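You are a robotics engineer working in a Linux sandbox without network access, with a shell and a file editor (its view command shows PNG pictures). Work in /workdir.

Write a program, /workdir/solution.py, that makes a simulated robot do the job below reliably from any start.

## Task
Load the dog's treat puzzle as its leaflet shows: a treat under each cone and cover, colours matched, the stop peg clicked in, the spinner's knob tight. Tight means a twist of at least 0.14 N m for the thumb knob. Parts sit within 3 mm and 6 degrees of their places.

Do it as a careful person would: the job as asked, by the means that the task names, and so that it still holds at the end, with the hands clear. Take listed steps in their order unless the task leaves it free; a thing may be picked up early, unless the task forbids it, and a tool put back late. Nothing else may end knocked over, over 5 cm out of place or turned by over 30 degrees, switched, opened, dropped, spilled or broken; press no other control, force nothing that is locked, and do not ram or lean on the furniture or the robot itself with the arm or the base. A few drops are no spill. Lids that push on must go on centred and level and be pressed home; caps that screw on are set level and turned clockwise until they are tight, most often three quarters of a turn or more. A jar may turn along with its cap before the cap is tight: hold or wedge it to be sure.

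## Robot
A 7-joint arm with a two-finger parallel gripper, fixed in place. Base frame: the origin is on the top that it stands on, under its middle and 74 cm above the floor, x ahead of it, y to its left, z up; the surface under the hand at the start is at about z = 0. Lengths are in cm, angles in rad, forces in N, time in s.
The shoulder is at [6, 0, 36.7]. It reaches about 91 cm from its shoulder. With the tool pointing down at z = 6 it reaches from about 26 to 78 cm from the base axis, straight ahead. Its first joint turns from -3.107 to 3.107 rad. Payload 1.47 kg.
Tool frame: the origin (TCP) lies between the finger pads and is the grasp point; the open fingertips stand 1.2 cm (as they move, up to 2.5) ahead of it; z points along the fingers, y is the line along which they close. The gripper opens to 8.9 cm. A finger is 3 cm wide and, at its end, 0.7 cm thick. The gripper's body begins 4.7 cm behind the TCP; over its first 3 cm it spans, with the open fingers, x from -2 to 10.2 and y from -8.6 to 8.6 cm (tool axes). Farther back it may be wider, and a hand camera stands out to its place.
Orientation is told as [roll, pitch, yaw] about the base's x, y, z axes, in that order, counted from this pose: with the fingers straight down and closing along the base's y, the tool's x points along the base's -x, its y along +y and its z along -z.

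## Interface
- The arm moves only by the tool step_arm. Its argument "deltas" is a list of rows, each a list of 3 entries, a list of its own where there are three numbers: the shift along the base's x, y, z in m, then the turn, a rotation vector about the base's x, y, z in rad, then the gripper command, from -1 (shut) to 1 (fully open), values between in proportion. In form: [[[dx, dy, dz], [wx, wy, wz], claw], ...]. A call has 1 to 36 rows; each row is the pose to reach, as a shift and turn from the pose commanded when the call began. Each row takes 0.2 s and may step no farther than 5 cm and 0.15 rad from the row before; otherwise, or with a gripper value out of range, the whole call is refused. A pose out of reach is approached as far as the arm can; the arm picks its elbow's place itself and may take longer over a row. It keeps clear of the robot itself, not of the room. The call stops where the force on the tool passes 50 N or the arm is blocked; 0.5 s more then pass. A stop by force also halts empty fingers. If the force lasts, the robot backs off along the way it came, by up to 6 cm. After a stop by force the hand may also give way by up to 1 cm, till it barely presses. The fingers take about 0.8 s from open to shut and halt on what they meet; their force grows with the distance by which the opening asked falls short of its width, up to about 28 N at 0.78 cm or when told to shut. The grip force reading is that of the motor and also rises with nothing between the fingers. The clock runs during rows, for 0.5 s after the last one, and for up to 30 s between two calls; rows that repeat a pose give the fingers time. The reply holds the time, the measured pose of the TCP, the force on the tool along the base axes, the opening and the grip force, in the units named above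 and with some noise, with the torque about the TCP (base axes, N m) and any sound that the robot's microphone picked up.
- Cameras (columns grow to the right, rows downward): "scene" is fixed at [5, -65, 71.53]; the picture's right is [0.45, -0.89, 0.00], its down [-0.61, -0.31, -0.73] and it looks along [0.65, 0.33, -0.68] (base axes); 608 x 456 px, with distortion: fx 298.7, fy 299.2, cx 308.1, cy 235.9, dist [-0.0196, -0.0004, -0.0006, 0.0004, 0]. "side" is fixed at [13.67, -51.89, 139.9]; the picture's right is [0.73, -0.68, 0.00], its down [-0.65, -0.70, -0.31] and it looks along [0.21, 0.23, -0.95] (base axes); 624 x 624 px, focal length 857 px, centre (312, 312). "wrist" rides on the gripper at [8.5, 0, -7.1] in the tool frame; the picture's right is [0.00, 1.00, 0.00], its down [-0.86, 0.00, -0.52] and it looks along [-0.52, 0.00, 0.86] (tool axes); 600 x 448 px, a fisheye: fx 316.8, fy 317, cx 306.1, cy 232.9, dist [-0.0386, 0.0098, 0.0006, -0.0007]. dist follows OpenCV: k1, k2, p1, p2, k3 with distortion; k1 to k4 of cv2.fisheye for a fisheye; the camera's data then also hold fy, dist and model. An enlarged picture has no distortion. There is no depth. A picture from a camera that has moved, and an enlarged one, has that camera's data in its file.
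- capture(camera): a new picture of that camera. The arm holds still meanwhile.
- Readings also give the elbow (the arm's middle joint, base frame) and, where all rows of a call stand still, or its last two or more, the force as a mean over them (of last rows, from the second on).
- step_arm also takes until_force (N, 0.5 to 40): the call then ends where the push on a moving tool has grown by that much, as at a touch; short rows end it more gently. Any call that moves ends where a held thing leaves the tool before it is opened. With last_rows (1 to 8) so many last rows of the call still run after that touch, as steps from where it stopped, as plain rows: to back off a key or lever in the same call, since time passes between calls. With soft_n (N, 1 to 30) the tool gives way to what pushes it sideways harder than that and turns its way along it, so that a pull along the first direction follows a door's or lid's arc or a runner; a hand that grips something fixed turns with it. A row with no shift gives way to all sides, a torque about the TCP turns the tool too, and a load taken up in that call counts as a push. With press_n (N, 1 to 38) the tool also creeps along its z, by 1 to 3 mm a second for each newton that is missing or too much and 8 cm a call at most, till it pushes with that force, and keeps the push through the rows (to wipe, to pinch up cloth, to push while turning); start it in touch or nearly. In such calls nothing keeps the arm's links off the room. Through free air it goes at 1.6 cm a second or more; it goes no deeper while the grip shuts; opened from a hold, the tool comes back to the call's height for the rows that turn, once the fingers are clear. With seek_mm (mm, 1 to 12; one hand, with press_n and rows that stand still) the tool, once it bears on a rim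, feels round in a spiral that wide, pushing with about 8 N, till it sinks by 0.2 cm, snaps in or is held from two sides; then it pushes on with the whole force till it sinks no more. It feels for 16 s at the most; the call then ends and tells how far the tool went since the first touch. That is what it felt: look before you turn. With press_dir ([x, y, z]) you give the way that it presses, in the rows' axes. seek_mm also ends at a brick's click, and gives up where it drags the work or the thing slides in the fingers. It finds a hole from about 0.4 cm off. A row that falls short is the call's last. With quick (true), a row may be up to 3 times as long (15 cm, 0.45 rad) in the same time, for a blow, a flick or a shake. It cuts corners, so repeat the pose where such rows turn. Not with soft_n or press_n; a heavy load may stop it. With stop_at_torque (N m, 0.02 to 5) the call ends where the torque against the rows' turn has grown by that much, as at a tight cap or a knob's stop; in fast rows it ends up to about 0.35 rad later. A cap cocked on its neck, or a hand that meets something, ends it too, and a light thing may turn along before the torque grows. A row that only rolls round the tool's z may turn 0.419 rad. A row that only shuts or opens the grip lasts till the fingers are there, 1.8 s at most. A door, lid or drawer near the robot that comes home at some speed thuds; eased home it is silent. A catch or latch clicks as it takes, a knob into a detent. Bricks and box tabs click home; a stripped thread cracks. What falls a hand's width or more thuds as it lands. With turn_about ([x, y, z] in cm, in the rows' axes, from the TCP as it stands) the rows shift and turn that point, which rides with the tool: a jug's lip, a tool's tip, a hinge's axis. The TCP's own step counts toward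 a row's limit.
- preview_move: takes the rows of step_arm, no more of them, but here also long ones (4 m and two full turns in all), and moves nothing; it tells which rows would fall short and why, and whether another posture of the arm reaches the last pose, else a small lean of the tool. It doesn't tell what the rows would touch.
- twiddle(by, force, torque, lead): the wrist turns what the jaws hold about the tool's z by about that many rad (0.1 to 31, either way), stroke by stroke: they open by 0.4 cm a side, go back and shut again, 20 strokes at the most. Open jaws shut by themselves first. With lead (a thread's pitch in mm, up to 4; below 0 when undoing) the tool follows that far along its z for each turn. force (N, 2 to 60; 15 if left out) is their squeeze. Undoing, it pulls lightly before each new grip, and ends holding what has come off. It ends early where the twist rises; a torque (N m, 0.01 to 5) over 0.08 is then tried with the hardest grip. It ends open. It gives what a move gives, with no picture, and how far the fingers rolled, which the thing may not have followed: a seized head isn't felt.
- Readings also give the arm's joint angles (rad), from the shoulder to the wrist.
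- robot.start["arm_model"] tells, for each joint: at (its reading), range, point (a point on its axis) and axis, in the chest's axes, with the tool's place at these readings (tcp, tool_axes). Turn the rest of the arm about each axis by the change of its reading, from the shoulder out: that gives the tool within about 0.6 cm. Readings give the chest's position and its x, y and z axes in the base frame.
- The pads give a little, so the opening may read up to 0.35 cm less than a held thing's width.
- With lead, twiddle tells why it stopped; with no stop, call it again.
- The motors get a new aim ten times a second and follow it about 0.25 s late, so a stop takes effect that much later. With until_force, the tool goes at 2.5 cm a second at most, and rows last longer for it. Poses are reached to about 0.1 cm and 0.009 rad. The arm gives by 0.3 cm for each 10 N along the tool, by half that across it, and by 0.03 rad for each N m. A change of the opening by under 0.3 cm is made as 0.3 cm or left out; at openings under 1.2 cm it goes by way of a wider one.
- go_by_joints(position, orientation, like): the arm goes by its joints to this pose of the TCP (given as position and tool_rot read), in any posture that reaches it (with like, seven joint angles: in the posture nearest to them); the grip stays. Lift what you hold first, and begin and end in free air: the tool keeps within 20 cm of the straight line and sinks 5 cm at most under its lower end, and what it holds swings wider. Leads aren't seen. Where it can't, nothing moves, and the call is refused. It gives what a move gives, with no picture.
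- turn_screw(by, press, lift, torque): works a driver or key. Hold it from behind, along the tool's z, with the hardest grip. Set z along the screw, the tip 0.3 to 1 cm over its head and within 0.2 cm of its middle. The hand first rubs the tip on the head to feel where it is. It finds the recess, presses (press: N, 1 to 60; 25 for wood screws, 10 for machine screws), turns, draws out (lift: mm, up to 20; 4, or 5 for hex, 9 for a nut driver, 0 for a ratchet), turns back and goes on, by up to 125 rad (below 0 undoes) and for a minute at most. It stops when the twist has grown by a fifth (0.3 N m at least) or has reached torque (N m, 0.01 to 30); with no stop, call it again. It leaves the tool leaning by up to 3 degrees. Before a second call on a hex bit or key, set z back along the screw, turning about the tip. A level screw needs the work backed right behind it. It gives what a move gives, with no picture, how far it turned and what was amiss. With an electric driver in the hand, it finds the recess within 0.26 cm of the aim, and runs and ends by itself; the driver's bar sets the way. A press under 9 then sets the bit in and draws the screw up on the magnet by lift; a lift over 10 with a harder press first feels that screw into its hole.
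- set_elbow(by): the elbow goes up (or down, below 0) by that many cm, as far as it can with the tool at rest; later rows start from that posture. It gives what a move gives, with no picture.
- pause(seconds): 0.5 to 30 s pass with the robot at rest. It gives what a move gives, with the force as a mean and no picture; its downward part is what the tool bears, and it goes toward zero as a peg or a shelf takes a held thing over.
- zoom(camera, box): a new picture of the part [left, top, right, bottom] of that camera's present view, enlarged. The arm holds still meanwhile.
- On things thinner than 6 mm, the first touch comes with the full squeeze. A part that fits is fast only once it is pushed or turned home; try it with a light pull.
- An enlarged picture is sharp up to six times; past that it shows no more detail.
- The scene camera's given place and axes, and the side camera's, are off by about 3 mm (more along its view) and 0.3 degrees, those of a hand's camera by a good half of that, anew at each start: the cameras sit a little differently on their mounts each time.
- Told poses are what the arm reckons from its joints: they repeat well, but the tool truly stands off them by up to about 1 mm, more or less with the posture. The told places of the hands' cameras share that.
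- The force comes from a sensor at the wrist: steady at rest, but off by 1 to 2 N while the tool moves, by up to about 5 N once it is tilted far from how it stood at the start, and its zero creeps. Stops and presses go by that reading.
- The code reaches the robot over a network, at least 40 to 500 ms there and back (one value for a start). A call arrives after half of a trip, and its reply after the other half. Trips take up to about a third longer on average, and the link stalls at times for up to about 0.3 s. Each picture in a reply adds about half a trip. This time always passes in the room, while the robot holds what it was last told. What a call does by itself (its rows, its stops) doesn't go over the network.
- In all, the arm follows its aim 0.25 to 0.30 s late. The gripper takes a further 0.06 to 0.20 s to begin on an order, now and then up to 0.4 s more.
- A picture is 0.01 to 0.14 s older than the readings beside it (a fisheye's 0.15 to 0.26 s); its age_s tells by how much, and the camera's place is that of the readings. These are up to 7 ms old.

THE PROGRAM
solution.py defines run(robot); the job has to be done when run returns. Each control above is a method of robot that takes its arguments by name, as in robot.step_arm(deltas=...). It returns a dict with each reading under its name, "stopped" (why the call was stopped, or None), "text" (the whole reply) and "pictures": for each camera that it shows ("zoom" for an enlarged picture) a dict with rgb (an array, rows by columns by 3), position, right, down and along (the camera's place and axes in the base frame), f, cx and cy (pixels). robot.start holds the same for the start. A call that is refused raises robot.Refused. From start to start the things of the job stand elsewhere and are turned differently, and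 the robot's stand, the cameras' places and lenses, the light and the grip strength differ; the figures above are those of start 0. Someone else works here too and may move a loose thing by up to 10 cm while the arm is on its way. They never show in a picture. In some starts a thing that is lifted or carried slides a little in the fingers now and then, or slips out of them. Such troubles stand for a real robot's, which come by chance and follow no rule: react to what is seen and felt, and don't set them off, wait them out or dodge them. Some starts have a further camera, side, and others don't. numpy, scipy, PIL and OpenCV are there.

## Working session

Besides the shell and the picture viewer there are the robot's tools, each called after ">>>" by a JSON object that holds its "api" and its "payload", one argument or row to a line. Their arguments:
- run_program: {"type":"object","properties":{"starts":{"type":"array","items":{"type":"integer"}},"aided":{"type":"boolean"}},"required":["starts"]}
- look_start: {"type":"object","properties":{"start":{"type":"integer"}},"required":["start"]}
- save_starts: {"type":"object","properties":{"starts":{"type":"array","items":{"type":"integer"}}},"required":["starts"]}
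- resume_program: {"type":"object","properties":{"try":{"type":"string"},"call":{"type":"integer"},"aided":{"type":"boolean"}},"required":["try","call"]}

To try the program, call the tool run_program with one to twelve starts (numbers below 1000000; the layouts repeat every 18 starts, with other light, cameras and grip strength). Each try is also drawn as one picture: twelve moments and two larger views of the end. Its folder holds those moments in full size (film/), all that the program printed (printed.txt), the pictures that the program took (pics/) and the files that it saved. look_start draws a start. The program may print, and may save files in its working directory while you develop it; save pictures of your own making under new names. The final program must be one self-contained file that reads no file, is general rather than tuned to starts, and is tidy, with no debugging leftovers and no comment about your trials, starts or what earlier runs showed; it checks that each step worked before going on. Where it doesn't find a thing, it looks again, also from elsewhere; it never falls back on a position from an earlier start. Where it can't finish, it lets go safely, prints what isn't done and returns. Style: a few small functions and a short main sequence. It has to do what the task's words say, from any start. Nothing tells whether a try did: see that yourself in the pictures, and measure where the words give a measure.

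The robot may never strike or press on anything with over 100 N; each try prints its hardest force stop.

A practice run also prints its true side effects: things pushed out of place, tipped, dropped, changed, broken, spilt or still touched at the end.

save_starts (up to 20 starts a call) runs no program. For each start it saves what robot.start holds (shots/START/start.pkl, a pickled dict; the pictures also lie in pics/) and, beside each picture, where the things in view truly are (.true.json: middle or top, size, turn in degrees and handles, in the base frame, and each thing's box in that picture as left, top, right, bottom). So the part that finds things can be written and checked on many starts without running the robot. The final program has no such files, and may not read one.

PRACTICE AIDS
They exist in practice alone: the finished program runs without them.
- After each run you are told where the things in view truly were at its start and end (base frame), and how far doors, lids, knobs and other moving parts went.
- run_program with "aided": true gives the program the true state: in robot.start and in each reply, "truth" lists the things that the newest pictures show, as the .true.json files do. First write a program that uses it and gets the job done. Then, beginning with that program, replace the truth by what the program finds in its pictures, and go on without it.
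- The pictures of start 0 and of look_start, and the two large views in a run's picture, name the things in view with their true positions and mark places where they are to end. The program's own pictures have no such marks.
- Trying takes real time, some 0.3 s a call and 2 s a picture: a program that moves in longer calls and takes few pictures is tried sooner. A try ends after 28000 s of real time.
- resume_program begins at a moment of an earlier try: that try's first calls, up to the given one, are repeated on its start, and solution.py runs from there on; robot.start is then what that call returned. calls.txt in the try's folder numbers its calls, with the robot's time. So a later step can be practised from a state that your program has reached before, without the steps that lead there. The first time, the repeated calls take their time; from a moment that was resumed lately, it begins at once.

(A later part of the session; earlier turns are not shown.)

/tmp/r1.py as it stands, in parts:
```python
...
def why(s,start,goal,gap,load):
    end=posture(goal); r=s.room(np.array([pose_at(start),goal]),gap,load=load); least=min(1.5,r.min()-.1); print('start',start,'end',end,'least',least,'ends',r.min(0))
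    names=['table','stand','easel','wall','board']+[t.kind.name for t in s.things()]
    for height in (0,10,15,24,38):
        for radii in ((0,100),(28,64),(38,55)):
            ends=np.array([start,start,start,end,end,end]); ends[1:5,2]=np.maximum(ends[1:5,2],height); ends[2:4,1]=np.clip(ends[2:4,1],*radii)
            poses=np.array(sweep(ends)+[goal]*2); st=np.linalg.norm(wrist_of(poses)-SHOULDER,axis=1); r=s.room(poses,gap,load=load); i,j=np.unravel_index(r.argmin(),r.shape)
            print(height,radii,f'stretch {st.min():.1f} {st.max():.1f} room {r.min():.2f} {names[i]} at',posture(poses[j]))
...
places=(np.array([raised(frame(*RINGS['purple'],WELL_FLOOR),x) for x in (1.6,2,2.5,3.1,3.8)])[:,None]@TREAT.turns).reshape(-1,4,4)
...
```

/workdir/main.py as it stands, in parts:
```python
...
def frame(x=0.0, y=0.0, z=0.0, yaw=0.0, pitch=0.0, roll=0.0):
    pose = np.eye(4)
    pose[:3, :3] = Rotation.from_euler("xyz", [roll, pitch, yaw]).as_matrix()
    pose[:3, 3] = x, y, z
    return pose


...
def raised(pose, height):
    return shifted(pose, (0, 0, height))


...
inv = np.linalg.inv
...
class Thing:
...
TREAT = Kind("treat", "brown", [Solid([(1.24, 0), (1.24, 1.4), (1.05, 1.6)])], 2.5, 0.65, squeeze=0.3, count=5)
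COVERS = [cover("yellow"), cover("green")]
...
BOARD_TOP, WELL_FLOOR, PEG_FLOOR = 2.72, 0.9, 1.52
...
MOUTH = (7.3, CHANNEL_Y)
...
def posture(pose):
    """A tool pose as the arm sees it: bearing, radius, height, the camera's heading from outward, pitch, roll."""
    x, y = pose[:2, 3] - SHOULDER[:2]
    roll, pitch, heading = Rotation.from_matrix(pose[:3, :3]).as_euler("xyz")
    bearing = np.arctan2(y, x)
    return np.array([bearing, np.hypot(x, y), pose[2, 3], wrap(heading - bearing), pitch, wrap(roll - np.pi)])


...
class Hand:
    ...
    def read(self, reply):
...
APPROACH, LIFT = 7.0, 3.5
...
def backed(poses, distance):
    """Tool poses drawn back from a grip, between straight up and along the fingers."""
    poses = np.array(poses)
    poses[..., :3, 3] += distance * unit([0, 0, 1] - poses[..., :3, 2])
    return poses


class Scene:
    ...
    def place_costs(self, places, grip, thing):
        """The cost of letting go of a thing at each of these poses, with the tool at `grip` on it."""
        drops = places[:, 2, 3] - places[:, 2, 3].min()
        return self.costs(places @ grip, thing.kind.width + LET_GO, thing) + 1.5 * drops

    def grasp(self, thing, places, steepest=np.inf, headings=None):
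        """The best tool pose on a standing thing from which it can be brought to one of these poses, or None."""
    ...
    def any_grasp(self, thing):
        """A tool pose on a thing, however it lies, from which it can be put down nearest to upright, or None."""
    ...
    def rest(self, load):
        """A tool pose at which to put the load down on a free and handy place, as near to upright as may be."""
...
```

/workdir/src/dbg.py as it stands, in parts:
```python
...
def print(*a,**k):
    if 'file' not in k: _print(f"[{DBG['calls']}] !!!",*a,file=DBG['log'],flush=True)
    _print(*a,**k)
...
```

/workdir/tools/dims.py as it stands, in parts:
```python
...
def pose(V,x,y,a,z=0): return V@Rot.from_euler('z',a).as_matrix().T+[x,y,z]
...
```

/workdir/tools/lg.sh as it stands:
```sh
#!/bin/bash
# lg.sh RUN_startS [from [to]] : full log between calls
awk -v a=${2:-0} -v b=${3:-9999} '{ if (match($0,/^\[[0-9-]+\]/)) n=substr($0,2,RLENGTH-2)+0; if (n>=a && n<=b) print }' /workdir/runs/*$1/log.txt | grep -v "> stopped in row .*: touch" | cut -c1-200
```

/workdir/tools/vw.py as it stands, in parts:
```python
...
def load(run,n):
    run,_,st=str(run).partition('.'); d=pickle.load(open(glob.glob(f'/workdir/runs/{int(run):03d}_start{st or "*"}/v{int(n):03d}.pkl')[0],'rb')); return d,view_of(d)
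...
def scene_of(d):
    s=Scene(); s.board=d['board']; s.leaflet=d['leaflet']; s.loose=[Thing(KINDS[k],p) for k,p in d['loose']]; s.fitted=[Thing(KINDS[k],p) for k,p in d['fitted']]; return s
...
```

```bash
cd /workdir && export OMP_NUM_THREADS=1; tools/lg.sh 026_start15 88 100 | cut -c1-250; python3 - <<'E'
import sys; sys.path[:0]=['/workdir','/workdir/tools']
from vw import *
d,v=load('26.15',87); s=scene_of(d); print([(t.kind.name,t.pose[:3,3]) for t in s.loose if t.kind is TREAT]); print([t['centre'] for t in d['truth'] if 'treat' in t['name']])
E
tools/lg.sh 026_start15 17 36 | cut -c1-330; sed -n '1,12p' /tmp/r1.py > tools/why.py; python3 - <<'E'
import sys; sys.path[:0]=['/workdir','/workdir/tools']
from vw import *
exec(open('/tmp/r1.py').read().split("d,v=load('25.7'")[0])
d,v=load('26.16',106); s=scene_of(d); th=[t for t in s.loose if t.kind is COVERS[0]][0]; places=s.board@frame(*MOUTH,BOARD_TOP)@th.kind.turns
g=s.grasp(th,places); s.loose.remove(th); L=Thing(th.kind,inv(g)@th.pose); c=s.place_costs(places,inv(L.pose),L)
why(s,posture(backed(g,LIFT)),raised(places[c.argmin()]@inv(L.pose),2.5),2.21,L)
E
```

```text
[95] inspect: treat at [31.34  1.51] (n193 s0.90 e0.056)(n194 s0.91 e0.049)(n112 s0.51 e0.152) known [31.34  1.53  0.96] q2.0 tilt 1 err [-0.06  0.03  0.16] truth [([31.4, 1.5, 0.8], 0)]
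[98] measure: treat  (n71 s1.00 e0.017) err [0.02 0.   0.16]
[('treat', array([31.41,  1.51,  1.71]))]
[[41.9, -10.0, 1.7], [50.3, -8.1, 1.7], [57.5, -7.2, 1.7], [31.4, 1.5, 0.8], [47.5, -15.6, 1.7]]
[17] measure: treat  (n71 s1.00 e0.027) err [-0.07  0.01  0.  ]
[22] grip: treat False gap 4.0 f 0.0 r31 psi -0.7 lean -0 t=51.9
[31] inspect: treat at [37.13 -2.29] (n214 s1.00 e0.038)(n210 s0.99 e0.047)(n144 s0.67 e0.093) known [33.83  4.41  0.8 ] q1.0 tilt 0 err [-0.07  0.21  0.  ] ; [28.77 -7.5   0.8 ] q1.0 tilt 0 err [-0.1
[34] measure: treat  (n71 s1.00 e0.019) err [-0.04 -0.03  0.  ]Traceback (most recent call last):
    m, n = a.shape[-2:]
    ^^^^
ValueError: not enough values to unpack (expected 2, got 0)

During handling of the above exception, another exception occurred:

Traceback (most recent call last):
  File "<stdin>", line 5, in <module>
numpy.linalg.LinAlgError: 0-dimensional array given. Array must be at least two-dimensional
```

```bash
cd /workdir && export OMP_NUM_THREADS=1; python3 - <<'E'
import sys; sys.path[:0]=['/workdir','/workdir/tools']
from vw import *
exec(open('/tmp/r1.py').read().split("d,v=load('25.7'")[0])
d,v=load('26.16',106); s=scene_of(d); th=[t for t in s.loose if t.kind is COVERS[0]][0]; s.homes=[t.pose[:3,3] for t in s.loose]+[np.array([18,43.6,0]),np.array([25.6,43.4,0])]
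g=s.any_grasp(th); s.loose.remove(th); L=Thing(th.kind,inv(g)@th.pose); print(posture(g),posture(d['tool']),posture(s.board))
why(s,posture(backed(g,LIFT)),raised(s.rest(L),2.5),2.21,L)
E
tools/lg.sh 026_start16 88 100 | cut -c1-150;  awk '$1>=109 && $1<=117' runs/026_start16/calls.txt | tr '\n' ' '
```

```text
[-1.18 18.67  3.88 -0.64  0.39  0.  ] [-1.22 19.78 10.71 -0.6   0.39  0.  ] [ 0.81 29.02  0.   -2.17  0.   -3.14]
start [-1.2  19.22  7.32 -0.62  0.39  0.  ] end [ 1.3  46.59  6.08 -0.    0.39  0.  ] least 1.09636953437948 ends [1.2 2.5]
0 (0, 100) stretch 21.5 49.3 room -4.36 easel at [ 0.3  35.64  6.58 -0.25  0.39  0.  ]
0 (28, 64) stretch 23.6 49.3 room -7.47 easel at [ 0.18 38.23  6.64 -0.28  0.39  0.  ]
0 (38, 55) stretch 23.3 49.3 room -10.10 easel at [ 0.08 42.41  6.68 -0.3   0.39  0.  ]
10 (0, 100) stretch 20.4 49.3 room -2.68 easel at [ 0.3  35.64 10.   -0.25  0.39  0.  ]
10 (28, 64) stretch 20.4 49.3 room -5.82 easel at [ 0.18 38.23 10.   -0.28  0.39  0.  ]
10 (38, 55) stretch 20.4 49.3 room -9.77 easel at [ 0.08 42.41 10.   -0.3   0.39  0.  ]
15 (0, 100) stretch 20.4 49.3 room -0.29 stand at [-1.2  19.22 12.44 -0.62  0.39  0.  ]
15 (28, 64) stretch 20.4 49.3 room -3.36 easel at [ 0.18 38.23 15.   -0.28  0.39  0.  ]
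15 (38, 55) stretch 20.4 49.3 room -7.31 easel at [ 0.08 42.41 15.   -0.3   0.39  0.  ]
24 (0, 100) stretch 20.4 50.7 room -0.29 stand at [-1.2  19.22 12.88 -0.62  0.39  0.  ]
24 (28, 64) stretch 20.4 50.7 room -0.29 stand at [-1.2  19.22 12.88 -0.62  0.39  0.  ]
24 (38, 55) stretch 20.4 50.7 room -1.91 easel at [ 0.28 43.07 24.   -0.25  0.39  0.  ]
38 (0, 100) stretch 20.4 56.0 room -0.29 stand at [-1.2  19.22 12.9  -0.62  0.39  0.  ]
38 (28, 64) stretch 20.4 56.0 room -0.29 stand at [-1.2  19.22 12.9  -0.62  0.39  0.  ]
38 (38, 55) stretch 20.4 56.0 room -0.29 stand at [-1.2  19.22 12.9  -0.62  0.39  0.  ]
[88] measure: yellow cover  (n159 s0.99 e0.029)(n138 s0.87 e0.065) err [-0.06 -0.02 -0.02] yaw 0.2
[93] grip: yellow cover False gap 3.72 f 0.1 r18 psi 0.5 lean -30 t=163.3
109 203.9 s step_arm 110 205.4 s step_arm 111 209.9 s step_arm 112 215.8 s step_arm 113 219.8 s step_arm 114 220.7 s step_arm 115 223.3 s step_arm 116 226.0 s go_by_joints 117 229.7 s step_arm 
```

```bash
cd /workdir; cat build.sh; wc -l src/*.py; ls
```

```text
#!/bin/bash
cd /workdir; cat src/[1-9]_*.py > main.py; cp main.py solution.py
for f in "$@"; do cat src/$f.py >> solution.py; done
  218 src/1_shapes.py
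  413 src/2_vision.py
  123 src/3_motion.py
  204 src/4_plan.py
  429 src/5_job.py
   90 src/dbg.py
   39 src/x_job.py
   18 src/x_reach.py
    7 src/x_res.py
   11 src/x_t.py
 1552 total
bak
base.py
board_views.pkl
build.sh
main.py
part_views.pkl
pics
runs
shots
solution.py
src
start0
tools
```

```bash
cd /workdir; cat src/1_shapes.py src/2_vision.py
```

```text
"""Load the dog's treat puzzle in the leaflet's order: treats, covers, stop peg, cones, spinner, knob.

Lengths are in cm and angles in rad. A pose is a 4 x 4 matrix; a part's origin is the middle of its foot.
Things are found by fitting their outlines to the edges in the hand camera's pictures.
"""
from contextlib import suppress
from copy import copy
from dataclasses import dataclass, field
from itertools import product

import cv2
import numpy as np
from scipy.ndimage import gaussian_filter1d
from scipy.optimize import least_squares
from scipy.spatial.transform import Rotation


class Trouble(Exception):
    """A step did not work."""


# ---------------------------------------------------------------- poses

def frame(x=0.0, y=0.0, z=0.0, yaw=0.0, pitch=0.0, roll=0.0):
    pose = np.eye(4)
    pose[:3, :3] = Rotation.from_euler("xyz", [roll, pitch, yaw]).as_matrix()
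    pose[:3, 3] = x, y, z
    return pose


def twist(delta):
    """The pose given by a shift and a rotation vector."""
    pose = np.eye(4)
    pose[:3, :3] = cv2.Rodrigues(np.array(delta[3:], float))[0]
    pose[:3, 3] = delta[:3]
    return pose


def apply(pose, points):
    return np.asarray(points) @ np.swapaxes(pose[..., :3, :3], -1, -2) + pose[..., None, :3, 3]


def shifted(pose, shift):
    return twist([*shift, 0, 0, 0]) @ pose


def raised(pose, height):
    return shifted(pose, (0, 0, height))


def apart(a, b):
    """The level distance between two poses."""
    return np.linalg.norm(a[:2, 3] - b[:2, 3])


def yaw_of(pose):
    return np.arctan2(pose[1, 0], pose[0, 0])


def tilt_of(pose):
    return np.arccos(np.clip(pose[2, 2], -1, 1))


def wrap(angle, period=2 * np.pi):
    return (angle + period / 2) % period - period / 2


def unit(vectors):
    return vectors / np.linalg.norm(vectors, axis=-1, keepdims=True)


inv = np.linalg.inv


# ---------------------------------------------------------------- shapes

class Solid:
    """A convex body: a rectangle of half sizes `core` at `at`, padded by a radius at each (radius, height)."""

    def __init__(self, profile, at=(0, 0), core=(0, 0)):
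        self.at, self.core = np.array(at, float), np.array(core, float)
        self.radius = max(radius for radius, _ in profile)
        self.low, self.high = profile[0][1], profile[-1][1]
        angles = (np.arange(32) + 0.5) * np.pi / 16
        rim = np.column_stack([np.cos(angles), np.sin(angles)])
        self.points = np.unique(np.vstack([
            np.column_stack([self.at + np.sign(rim) * self.core + radius * rim, np.full(len(rim), height)])
            for radius, height in profile]), axis=0)

    def distance(self, points):
        outside = abs(points[..., :2] - self.at) - self.core
        level = np.linalg.norm(np.maximum(outside, 0), axis=-1) + np.minimum(outside.max(-1), 0) - self.radius
        upright = np.maximum(self.low - points[..., 2], points[..., 2] - self.high)
        return np.hypot(np.maximum(level, 0), np.maximum(upright, 0)) + np.minimum(np.maximum(level, upright), 0)


def block(half, low, high, at=(0, 0), corner=0.0):
    return Solid([(corner, low), (corner, high)], at, np.subtract(half, corner))


@dataclass(eq=False)
class Kind:
    name: str
    colour: str
    solids: list
    width: float  # between the pads
    grip_height: float  # of the fingertips over the part's foot
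    twists: tuple = (0.0,)  # the hand's headings on the part that give a sound grip
    symmetry: int = 24  # the number of turns that leave the part the same
    squeeze: float = 1.0  # how far under its width the fingers are told to close
    count: int = 1
    points: np.ndarray = field(init=False)

    def __post_init__(self):
        self.points = np.vstack([solid.points for solid in self.solids])
        self.height = self.points[:, 2].max()
        self.model = {self.colour: self.solids}
        self.turns = np.array([frame(yaw=2 * np.pi * k / self.symmetry) for k in range(self.symmetry)])


SURE = 2.0  # the quality of a close sighting


@dataclass(eq=False)
class Thing:
    kind: Kind
    pose: np.ndarray
    quality: float = 0.0  # of the sighting that placed it

    def bodies(self):
        return [apply(self.pose, solid.points) for solid in self.kind.solids]

    def middle(self):
        return apply(self.pose, [0, 0, self.kind.height / 2])[0]


def cover(colour):
    solids = [block((2.72, 2.52), 0.3, 0.6, corner=0.45), block((1.08, 1.08), 0.6, 3.35, corner=0.15)]
    return Kind(f"{colour} cover", colour, solids, 2.2, 1.9, (0.0, np.pi / 2), 2)


def cone(colour):
    solids = [Solid([(2.3, 0), (2.3, 1.05), (1.1, 2.2)]), Solid([(1.1, 2.2), (1.1, 3.6)]),
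              Solid([(1.1, 3.6), (1.42, 4.0), (1.42, 4.55), (0.9, 5.2)])]
    return Kind(f"{colour} cone", colour, solids, 2.8, 3.2)


TREAT = Kind("treat", "brown", [Solid([(1.24, 0), (1.24, 1.4), (1.05, 1.6)])], 2.5, 0.65, squeeze=0.3, count=5)
COVERS = [cover("yellow"), cover("green")]
PEG = Kind("stop peg", "black", [Solid([(1.0, 0), (1.0, 1.2)]), Solid([(1.35, 1.2), (1.35, 2.9), (1.05, 3.2)])],
           2.7, 1.7)
CONES = [cone("purple"), cone("blue"), cone("red")]
BONE = Kind("spinner", "white",
            [block((4.6, 0.92), 0, 1.6), Solid([(1.52, 0), (1.52, 1.6)])]
            + [Solid([(1.15, 0), (1.15, 1.45), (1.0, 1.6)], (x, y)) for x in (-4.6, 4.6) for y in (-0.95, 0.95)],
            3.0, 0.6, (0.0, 0.17, -0.17, 0.32, -0.32), 2)
KNOB = Kind("thumb knob", "orange", [Solid([(1.1, 0), (1.1, 1.2)]), Solid([(1.58, 1.2), (1.58, 2.6), (1.4, 2.8)])],
            3.2, 1.4)
KINDS = [TREAT, *COVERS, PEG, *CONES, BONE, KNOB]

# The board, in its own frame: x runs along the covers' channel towards its mouth, the rings lie at +y.
BOARD_TOP, WELL_FLOOR, PEG_FLOOR = 2.72, 0.9, 1.52
CHANNEL_Y = -6.2
RINGS = {"purple": (-7.0, 1.2), "blue": (-2.5, 6.8), "red": (-11.5, 6.8)}
SLOTS = {"yellow": (-11.5, CHANNEL_Y), "green": (-3.5, CHANNEL_Y)}
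MOUTH = (7.3, CHANNEL_Y)
PEG_HOLE = (5.2, CHANNEL_Y)
POST, POST_SHOULDER, POST_TOP = (8.5, 4.5), 4.4, 5.6
SLAB = block((16.05, 11.05), 0.1, BOARD_TOP, corner=2.2)
RAILS = [block((9.4, 0.85), BOARD_TOP, 4.1, (-5.6, CHANNEL_Y + side)) for side in (-2.75, 2.75)]
RAILS.append(block((0.4, 3.6), BOARD_TOP, 4.1, (-14.7, CHANNEL_Y)))
RING_SOLIDS = {colour: [Solid([(2.75, BOARD_TOP), (2.75, 3.45), (2.65, 3.56)], at)] for colour, at in RINGS.items()}
PATCHES = {colour: [block((2.7, 0.6), 4.11, 4.11, (x, -9.05))] for colour, (x, _) in SLOTS.items()}
BOARD_MODEL = {"wood": [SLAB], **RING_SOLIDS, **PATCHES}
BOARD_SOLIDS = [SLAB, *RAILS, *sum(RING_SOLIDS.values(), []), Solid([(0.7, BOARD_TOP), (0.7, POST_TOP)], POST)]

# The leaflet leans back on its easel, from its foot at -y to its head.
LEAFLET_HALF, LEAFLET_FOOT, LEAFLET_HEAD = 21.0, np.array([-9.65, 0.0]), np.array([5.3, 26.5])
LEAFLET_FACE = np.array([[x, *edge] for x in (-LEAFLET_HALF, LEAFLET_HALF) for edge in (LEAFLET_FOOT, LEAFLET_HEAD)])
EASEL = np.vstack([LEAFLET_FACE, [[-LEAFLET_HALF, 9.65, 0], [LEAFLET_HALF, 9.65, 0]]])
EASEL_SLOPE = frame(0, *LEAFLET_FOOT, roll=-np.arctan2(*(LEAFLET_HEAD - LEAFLET_FOOT)))
EASEL_SOLID = block((LEAFLET_HALF + 0.1, 9), -10, 30.6, (0, 9))  # in the sloping frame
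WALL = block((30, 10), 0, 100, (0, 21))
BACKYARD = [block((45, 20), 0, 27, (0, 31)), block((60, 10), 0, 100, (0, 42))]  # where both may be, in the board's frame

# The robot.
SHOULDER = np.array([6.0, 0.0, 36.7])
STAND = [block((13.8, 17.2), 7.0, 10.0, (0.2, 4.0)), Solid([(12.0, 0), (12.0, 7.0)]),
         Solid([(6.5, 10), (6.5, 42)], SHOULDER[:2])]
FULL_GAP = 8.9


def tip_reach(gap):
    """How far the fingertips stand ahead of the TCP."""
    return np.interp(gap, [0, 1.8, 2.7, 3.6, 4.5, 6.7, 8.9], [2.4, 2.5, 2.49, 2.44, 2.33, 1.91, 1.22])


def finger_boxes(gap):
    """The fingers and their links as boxes (x, y and z range) in the tool frame."""
    tip, inner = tip_reach(gap), gap / 2
    boxes = [((-1.5, 1.5), (inner, inner + 0.7), (tip - 1.6, tip)),
             ((-1.5, 1.5), (inner, inner + 1.1), (tip - 3.6, tip - 1.6)),
             ((-1.5, 1.5), (inner + 0.3, inner + 2.4), (tip - 5.6, tip - 3.2)),
             ((-1.3, 1.3), (inner + 0.6, 5.8 + gap / 3), (tip - 9.0, tip - 5.0))]
    return boxes + [(x, (-y[1], -y[0]), z) for x, y, z in boxes]


PALM_BOXES = [((-2.7, 2.7), (-5.3, 5.3), (-9.0, -4.7)), ((-3.7, 3.7), (-5.3, 5.3), (-19.0, -9.0)),
              ((-5.7, -3.0), (-2.5, 2.5), (-13.0, -8.3))]
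CAMERA_BOX = ((6.8, 10.8), (-1.6, 1.6), (-10.5, -6.0))
CAMERA = twist([8.5, 0, -7.1, 0, 0, 0]) @ frame(pitch=-0.5435) @ frame(yaw=np.pi / 2)


def box_points(box, spacing):
    """Points on a box's faces."""
    axes = [np.linspace(low, high, int(np.ceil((high - low) / spacing)) + 1) for low, high in box]
    points = np.stack(np.meshgrid(*axes), -1).reshape(-1, 3)
    return points[((points == points.min(0)) | (points == points.max(0))).any(1)]


# ---------------------------------------------------------------- pictures

HUES = {"red": (0, 2.5), "brown": (16, 1.6), "orange": (26, 1.6), "wood": (38, 1.0), "yellow": (54, 2.6),
        "green": (131, 1.0), "blue": (220, 1.8), "purple": (266, 1.8)}  # hue in degrees, and how narrow it is
SHADES = {"red": ((-25, 11), (0.45, 1)), "brown": ((-15, 24), (0.25, 0.66)), "orange": ((12, 35), (0.53, 1)),
          "yellow": ((36, 72), (0.5, 1)), "green": ((95, 165), (0.3, 1)), "blue": ((195, 240), (0.4, 1)),
          "purple": ((245, 300), (0.3, 1)), "white": ((0, 360), (0, 0.25)),
          "black": ((180, 255), (0.05, 0.25))}  # ranges of hue and saturation


class View:
    """A picture with its camera. `hidden` marks the pixels that say nothing about what is sought."""

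    def __init__(self, picture):
        self.picture = picture
        self.told = np.eye(4)
        self.told[:3] = np.column_stack([picture[key] for key in ("right", "down", "along", "position")])
        self.pose = self.told
        self.focal = np.array([picture["f"], picture.get("fy", picture["f"])])
        self.middle = np.array([picture["cx"], picture["cy"]]) - 0.5
        self.rgb = balanced(picture["rgb"])
        self.glare = np.clip((picture["rgb"][..., 0] - 235.0) / 12, 0, 1)
        self.hidden = np.zeros(self.rgb.shape[:2], bool)
        self.scores = {}
        if picture.get("model") == "fisheye":
            rows, columns = np.indices(self.hidden.shape)
            self.hidden = np.hypot(columns - self.middle[0], rows - self.middle[1]) > picture["f"]

    def stretch(self, angle):
        """The lens's image radius, in focal lengths, at this angle from its axis."""
        model, k = self.picture.get("model"), self.picture.get("dist")
        if model == "fisheye":
            return angle * np.polyval([*k[::-1], 1], angle ** 2)
        radius = np.tan(np.minimum(angle, 1.2))
        return radius * np.polyval([k[4], k[1], k[0], 1], radius ** 2) if model == "radial" else radius

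    def project(self, points, pose=None):
        pose = self.pose if pose is None else pose
        local = (points - pose[:3, 3]) @ pose[:3, :3]
        off_axis = np.hypot(local[..., :1], local[..., 1:2]) + 1e-9
        return self.middle + self.focal * local[..., :2] * self.stretch(np.arctan2(off_axis, local[..., 2:])) / off_axis

    def onto(self, pixels, height):
        """The points of a level plane that these pixels show."""
        flat = (np.asarray(pixels, float) - self.middle) / self.focal
        radius = np.linalg.norm(flat, axis=-1, keepdims=True) + 1e-9
        angles = np.linspace(0, 1.2, 400)
        angle = np.interp(radius, self.stretch(angles), angles)
        rays = np.concatenate([flat / radius * np.sin(angle), np.cos(angle)], -1) @ self.pose[:3, :3].T
        return self.pose[:3, 3] + rays * (height - self.pose[2, 3]) / np.minimum(rays[..., 2:], -1e-3)

    def scale(self, point):
        """Pixels to the cm at this point."""
        return self.focal[0] / np.linalg.norm(point - self.pose[:3, 3])

    def lookup(self, image, pixels, outside):
        columns, rows = np.moveaxis(np.rint(pixels).astype(int), -1, 0)
        inside = (columns >= 0) & (columns < image.shape[1]) & (rows >= 0) & (rows < image.shape[0])
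        return np.where(inside, image[rows * inside, columns * inside], outside)

    def sees(self, points):
        return ~self.lookup(self.hidden, self.project(points), True)

    def paint(self, bodies, margin=0.0):
        """The pixels covered by these convex bodies, each given as points."""
        mask = np.zeros(self.hidden.shape, np.uint8)
        for points in bodies:
            if len(points) < 10:
                steps = np.linspace(0, 1, 12)[:, None, None, None]
                points = (points[:, None] * steps + points * (1 - steps)).reshape(-1, 3)
            points = points[unit(points - self.pose[:3, 3]) @ self.pose[:3, 2] > 0.3]
            if len(points) > 2:
                hull = cv2.convexHull(np.rint(self.project(points)).astype(np.int32))
                cv2.fillConvexPoly(mask, hull, 1)
                cv2.polylines(mask, [hull], True, 1, 1 + int(2 * margin * self.scale(points.mean(0))))
        return mask > 0

    def without(self, bodies, margin=0.12):
        """A copy in which these bodies are hidden too."""
        view = copy(self)
        view.hidden = self.hidden | self.paint(bodies, margin)
        return view

    def score(self, colour):
        if colour not in self.scores:
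            self.scores[colour] = colour_score(self.rgb, self.glare, colour).astype(np.float32)
        return self.scores[colour]

    def shade(self, colour):
        """The pixels that have this colour."""
        hue, saturation, value = cv2.split(cv2.cvtColor(self.rgb, cv2.COLOR_RGB2HSV))
        hues, saturations = SHADES[colour]
        return (((hue - hues[0]) % 360 <= hues[1] - hues[0] + 25 * self.glare) & (value > 140 * (colour == "white"))
                & (saturations[0] - 0.2 * self.glare <= saturation) & (saturation <= saturations[1]))


def balanced(rgb):
    """The picture, smoothed a little, with its greys made neutral and of a set brightness."""
    image = cv2.GaussianBlur(rgb.astype(np.float32), (0, 0), 0.7)
    pixels = image[::4, ::4].reshape(-1, 3)
    grey = pixels[(np.ptp(pixels, axis=1) < 0.28 * pixels.max(1)) & (pixels.max(1) > 30) & (pixels.max(1) < 235)]
    if len(grey) < 100:
        return image
    return image / np.median(grey / grey.mean(1, keepdims=True), axis=0).astype(np.float32)


def colour_score(rgb, glare, colour):
    """High where the picture has this colour; about 0 on the grey table."""
    hue, saturation, value = cv2.split(cv2.cvtColor(rgb, cv2.COLOR_RGB2HSV))
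    if colour == "white":
        return np.log(rgb.min(2) + 20) * 0.6 - saturation
    if colour == "black":  # little darker than the table, but bluer
        red, blue = np.log(rgb[..., 0] + 8), np.log(rgb[..., 2] + 8)
        return 3.5 * np.clip(blue - red, -0.1, 0.13) - 0.5 * red - np.maximum(saturation - 0.25, 0)
    centre, narrow = HUES[colour]
    if colour == "orange":  # where its red is overexposed, it looks yellower than it is
        hue = hue - np.clip(hue - centre, 0, 28) * glare
    off = np.radians(hue - centre)
    return np.maximum(saturation * value / (value + 12) * (np.cos(off) - narrow * abs(np.sin(off))), 0)


# ---------------------------------------------------------------- fitting outlines

def outline(view, bodies, pose, spacing):
    """Points on the outline of a union of convex bodies as the camera sees it, and the outline's directions there."""
    eye = apply(inv(pose), view.pose[:3, 3])[0]
    ahead = unit(np.vstack(bodies).mean(0) - eye)
    right = unit(np.cross(pose[:3, :3].T @ view.pose[:3, 1], ahead))
    axes = np.column_stack([right, np.cross(ahead, right), ahead])

    def flat(points):
        local = (points - eye) @ axes
        return (1000 * local[:, :2] / np.maximum(local[:, 2:], 0.5)).astype(np.float32)

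    rims = [points[cv2.convexHull(flat(points), returnPoints=False).ravel()] for points in bodies]
    places, directions = [], []
    for rim in rims:
        sides = np.roll(rim, -1, 0) - rim
        ends = np.concatenate([[0], np.cumsum(np.linalg.norm(sides, axis=1))])
        along = np.arange(spacing / 2, ends[-1], spacing)
        side = np.searchsorted(ends, along) - 1
        points = rim[side] + unit(sides[side]) * (along - ends[side])[:, None]
        free = np.ones(len(points), bool)
        for other in (flat(other) for other in rims if other is not rim):
            free &= [cv2.pointPolygonTest(other, pixel, True) < -1 for pixel in flat(points).tolist()]
        places.append(points[free])
        directions.append(unit(sides[side])[free])
    return np.vstack(places), np.vstack(directions)


def edges(view, colour, bodies, pose, reach):
    """Where the colour ends within `reach` of the outline: model points, their pixels, the normals, and how
    many of the outline's points were in view."""
    size = np.ptp(np.vstack(bodies), axis=0).max()
    points, directions = outline(view, bodies, pose, max(0.15, size / 45))
    world = apply(pose, points)
    pixels = view.project(world)
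    normals = unit(view.project(apply(pose, points + 0.01 * directions)) - pixels + 1e-9)[:, ::-1] * [1, -1]
    width = np.clip(reach * view.scale(world.mean(0)), 2.5, 60)
    clear = ~view.lookup(view.hidden, pixels[:, None] + normals[:, None] * np.array([[-3], [0], [3]]), True).any(1)
    points, pixels, normals = points[clear], pixels[clear], normals[clear]
    if not len(points):
        return points, pixels, normals, 0
    steps = np.arange(-width - 2, width + 2, 0.25)
    grid = (pixels[:, None] + normals[:, None] * steps[:, None]).astype(np.float32)
    profile = cv2.remap(view.score(colour), grid, None, cv2.INTER_LINEAR, borderMode=cv2.BORDER_REPLICATE)
    drop = -10 * gaussian_filter1d(profile, 4, axis=1, order=1, mode="nearest")
    drop[view.lookup(view.hidden, grid, True)] = 0
    best = (drop * np.exp(-0.5 * (steps / width) ** 2)).argmax(1)
    found = (drop[np.arange(len(best)), best] > 0.05) & (abs(steps[best]) < width)
    return points[found], (pixels + normals * steps[best, None])[found], normals[found], len(points)


class Match:
    """The edges that one view shows near a model's outlines."""

    def __init__(self, view, model, pose, reach):
        found = [edges(view, colour, [getattr(body, "points", body) for body in bodies], pose, reach)
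                 for colour, bodies in model.items()]
        self.view = view
        self.points, self.pixels, self.normals = (np.vstack([part[k] for part in found]) for k in range(3))
        self.in_view = sum(part[3] for part in found)
        self.scale = view.scale(pose[:3, 3])

    def errors(self, pose, bleed, camera=None):
        """Each edge's distance from the outline, in cm, if colours bleed outward by that many pixels."""
        pixels = self.view.project(apply(pose, self.points), camera)
        return (((pixels - self.pixels) * self.normals).sum(1) + bleed) / self.scale


@dataclass
class Fit:
    pose: np.ndarray
    hits: int  # the outline's points that lie on an edge
    share: float  # of those in view
    error: float

    def shows(self, kind):
        return self.hits > 12 and self.error < (0.1 if kind.colour in HUES else 0.13)


UPRIGHT = 0.12  # the most that a standing part seems to lean
ON_TABLE = (3, 3, 0, 0, 0, 1)


def bleed(value):
    return 1.0 + 1.8 * np.tanh(value / 5)


def fit(views, model, pose, spread, reaches):
    """The pose near this one that puts the model's outlines on the views' edges. `spread` tells how far each of
    the three shifts and turns, in the model's frame, may be expected to go."""
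    spread, delta = np.array(spread, float), np.zeros(7)
    for reach in reaches:
        matches = [Match(view, model, pose @ twist(delta[:6] * spread), reach) for view in views]
        noise = max(reach / 4, 0.4 / matches[0].scale)

        def errors(values):
            moved = pose @ twist(values[:6] * spread)
            misfit = np.concatenate([match.errors(moved, bleed(values[6])) for match in matches]) / noise
            return np.concatenate([np.sign(misfit) * np.sqrt(np.log1p(misfit ** 2)), values])

        delta = least_squares(errors, delta, method="lm", max_nfev=60).x
    pose = pose @ twist(delta[:6] * spread)
    misfit = abs(np.concatenate([match.errors(pose, bleed(delta[6])) for match in matches]))
    hits = misfit < max(0.12, 1.2 / matches[0].scale)
    in_view = max(sum(match.in_view for match in matches), 1)
    return Fit(pose, hits.sum(), hits.sum() / in_view, (np.minimum(misfit, 0.3).sum() + 0.3 * (in_view - len(hits))) / in_view)


def calibrate(views, board):
    """The hand camera's offset on its mount, from views of the board with different headings."""
    spread, values = np.array([0.2] * 3 + [0.004] * 3 + [1, 1, 0.1, 0]), np.zeros(10)

    def unpack(values):
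        scaled = values * spread
        return twist(scaled[:6]), board @ frame(scaled[6], scaled[7], 0, scaled[8])

    for reach in (0.6, 0.3, 0.15, 0.15):
        mount, pose = unpack(values)
        for view in views:
            view.pose = view.told @ mount
        matches = [Match(view, BOARD_MODEL, pose, reach) for view in views]

        def errors(values):
            mount, pose = unpack(values)
            misfit = np.concatenate([match.errors(pose, bleed(values[9]), match.view.told @ mount) for match in matches]) / (reach / 3)
            return np.concatenate([np.sign(misfit) * np.sqrt(np.log1p(misfit ** 2)), 3 * values])

        values = least_squares(errors, values, method="lm", max_nfev=100).x
    return unpack(values)


# ---------------------------------------------------------------- finding things

def best_poses(views, probes, places, yaws, count):
    """The level poses at which weighted probe points, (score of a view, points, weight), gather the most."""
    totals = np.zeros((len(yaws), len(places)))
    for view in views:
        for score, points, weight in probes:
            image = np.where(view.hidden, 0, score(view))
            for k, yaw in enumerate(yaws):
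                pixels = view.project(apply(frame(yaw=yaw), points) + places[:, None])
                totals[k] += weight * view.lookup(image, pixels, 0).mean(1)
    order = np.unravel_index(np.argsort(-totals, axis=None)[:count], totals.shape)
    return [frame(*places[place], yaws[yaw]) for yaw, place in zip(*order)]


def level_grid(xs, ys, height=0.0):
    return np.array([[x, y, height] for x in xs for y in ys])


def find_board(view):
    """The board's pose from one picture, or None."""
    def blurred(colour):
        return lambda view: cv2.GaussianBlur(np.minimum(view.score(colour), 0.3), (0, 0), 2)

    places = level_grid(np.arange(-40, 85, 1.5), np.arange(-80, 80, 1.5))
    places = places[view.lookup(view.score("wood"), view.project(places + [0, 0, BOARD_TOP]), 0) > 0.1]
    if not len(places):
        return None
    probes = [(blurred(colour), solids[0].points[::9], 1.0) for colour, solids in RING_SOLIDS.items()]
    probes += [(blurred(colour), level_grid((x - 1.5, x, x + 1.5), [-9.05], 4.1), 0.7) for colour, (x, _) in SLOTS.items()]
    probes += [(blurred("wood"), level_grid((2, 8, 14), (-9, 0, 9), BOARD_TOP), 1.0)]
    guesses = best_poses([view], probes, places, np.radians(np.arange(0, 360, 8)), 3)
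    found = max((fit([view], BOARD_MODEL, guess, ON_TABLE, (2, 1.2, 0.6, 0.3)) for guess in guesses),
                key=lambda found: found.hits)
    return found.pose if found.hits > 90 and found.share > 0.4 else None


def find_leaflet(views, board):
    """The leaflet's pose: a white face that stands behind the board, with dark table along its foot."""
    def paper(view):
        white = view.score("white")
        table = np.percentile(white[~view.hidden], 25)
        return cv2.blur(np.clip((white - table) / 0.2 - 2, -1, 1), (3, 3))

    def face(xs, ups):
        return np.array([[x, *(LEAFLET_FOOT + up * (LEAFLET_HEAD - LEAFLET_FOOT))] for x in xs for up in ups])

    across = np.linspace(-19.5, 19.5, 7)
    beside = np.vstack([level_grid(across, [-12.0]), level_grid((-24, 24), (-10, -7, -4))])
    probes = [(paper, face(across, (0.04, 0.3, 0.6, 0.95)), 1.0), (paper, face(across, [0.03]), 0.5), (paper, beside, -1.2)]
    places = apply(board, level_grid(np.arange(-36, 37, 2.0), np.arange(14, 52, 2.0)))
    guess = best_poses(views, probes, places, yaw_of(board) + np.radians(np.arange(-48, 49, 6)), 1)[0]
    return fit(views, {"white": [LEAFLET_FACE]}, guess, ON_TABLE, (2.5, 1.5, 0.8, 0.4))


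def blobs(view, kind, covered):
    """The outline of each patch that has the part's colour and isn't `covered`."""
    mask = view.score(kind.colour) > 0.17 if kind.colour in HUES else view.shade(kind.colour)
    mask = cv2.morphologyEx((mask & ~covered).astype(np.uint8), cv2.MORPH_OPEN, np.ones((3, 3), np.uint8))
    contours, _ = cv2.findContours(mask, cv2.RETR_EXTERNAL, cv2.CHAIN_APPROX_NONE)
    return [contour[:, 0] for contour in contours if len(contour) > 12]


def guesses(view, kind, contour):
    """Upright poses of the part that might explain this patch."""
    points = view.onto(contour, min(kind.height / 2, 1.0 if kind in COVERS else 9))
    (x, y), sides, angle = cv2.minAreaRect(points[:, :2].astype(np.float32))
    yaw = np.radians(angle) + (sides[1] > sides[0]) * np.pi / 2
    pose = frame(x, y, 0, yaw)
    if np.hypot(x - SHOULDER[0], y) > 100:
        return []
    expected = view.paint(Thing(kind, pose).bodies()).sum()
    if not 0.35 * expected < cv2.contourArea(contour) < 2.5 * expected:
        return []
    return [pose @ frame(yaw=turn) for turn in ((0, np.pi / 2) if kind in COVERS else (0,))]


def fit_part(views, kind, pose, sunk=0.0):
    """Fit a part that may have moved or turned on its support; its foot may be sunk that far into a hole."""
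    base = frame(*pose[:3, 3])
    bodies = Thing(kind, inv(base) @ pose).bodies()
    if sunk:
        bodies = [np.maximum(body, [-np.inf, -np.inf, min(sunk, kind.height - 0.2)]) for body in bodies]
    turning = kind.symmetry == 2 or tilt_of(pose) > UPRIGHT
    found = fit(views, {kind.colour: bodies}, base, (0.5, 0.5, 0, 0, 0, 0.2 * turning), (0.9, 0.5, 0.25, 0.15))
    found.pose = found.pose @ inv(base) @ pose
    return found


def has_colour(view, kind, pose):
    """Whether the picture has the part's colour inside its outline."""
    inside = view.paint(Thing(kind, pose).bodies()) & ~view.hidden
    return inside.sum() > 10 and view.shade(kind.colour)[inside].mean() > 0.3


def detect(view, kind, covered):
    """The fits of all parts of this kind that the view shows standing on the table."""
    found = []
    for contour in blobs(view, kind, covered):
        fits = [fit_part([view], kind, pose) for pose in guesses(view, kind, contour)]
        best = min(fits, key=lambda found: found.error, default=None)
        if best and best.shows(kind) and has_colour(view, kind, best.pose):
            found.append(best)
    return found


def spots_of_colour(views, kind, centre, count):
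    """The points near this centre where all the views show a patch of the part's colour and size."""
    steps = np.arange(-20, 20.1, 0.5)
    points = np.vstack([level_grid(centre[0] + steps, centre[1] + steps, height) for height in np.arange(0.9, 7, 0.7)])
    responses = []
    for view in views:
        size = kind.width * view.scale(centre) / 3
        score = np.where(view.hidden, np.median(view.score(kind.colour)), view.score(kind.colour))
        patches = cv2.GaussianBlur(score, (0, 0), size) - cv2.GaussianBlur(score, (0, 0), 2.5 * size)
        responses.append(view.lookup(np.where(view.hidden, 0, patches), view.project(points), 0))
    response, spots = np.sort(responses, axis=0)[-2:].min(0) + np.mean(responses, axis=0), []
    for _ in range(count):
        spots.append(points[response.argmax()])
        response[np.linalg.norm((points - spots[-1]) * [1, 1, 0.5], axis=1) < 2.5] = -np.inf
    return spots


def find_anyhow(views, kind, centre):
    """The pose of a part near this centre, whichever way up it lies, or None."""
    middle = frame(z=kind.height / 2)
    model = {kind.colour: Thing(kind, inv(middle)).bodies()}
    spread = (1, 1, 1, 0.5, 0.5, 0.5 * (kind.symmetry == 2))
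    yaws = np.arange(0, 6.2, np.pi / 4)
    if kind.symmetry == 2:
        turns = [(yaw, pitch) for yaw in yaws[:4] for pitch in (0, np.pi)]
    else:
        turns = [(0, 0), (0, np.pi)] + [(yaw, np.pi / 2) for yaw in yaws]
    fits = [fit(views, model, frame(*spot, *turn), spread, (1.2, 0.6))
            for spot in spots_of_colour(views, kind, centre, 4) for turn in turns]
    fits = [fit(views, model, found.pose, spread, (0.5, 0.25, 0.15)) for found in sorted(fits, key=lambda found: found.error)[:6]]
    for found in sorted(fits, key=lambda found: found.error):
        found.pose = found.pose @ inv(middle)
        standing = min((fit_part(views, kind, pose) for pose in upright_poses(kind, found.pose)),
                       key=lambda found: found.error, default=None)
        found = standing if standing and standing.error < found.error + 0.02 else found
        if (found.shows(kind) and found.hits > 50 and -0.6 < np.vstack(Thing(kind, found.pose).bodies())[:, 2].min() < 6
                and sum(has_colour(view, kind, found.pose) for view in views) >= 2):
            return found.pose
    return None


def upright_poses(kind, pose):
    """The poses near this one in which the part would stand on the table or on the board."""
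    if kind in (TREAT, BONE) and tilt_of(pose) > np.pi / 2:  # these are the same either way up
        pose = pose @ frame(z=kind.height, roll=np.pi)
    x, y, z = Thing(kind, pose).middle()
    return [frame(x, y, floor, yaw_of(pose)) for floor in (0, BOARD_TOP) + (WELL_FLOOR,) * (kind is TREAT)
            if tilt_of(pose) < 0.5 and abs(z - kind.height / 2 - floor) < 1.3]


def hand_bodies(tool, gap):
    return [apply(tool, box_points(box, 1.0)) for box in finger_boxes(gap) + PALM_BOXES[:1]]
```

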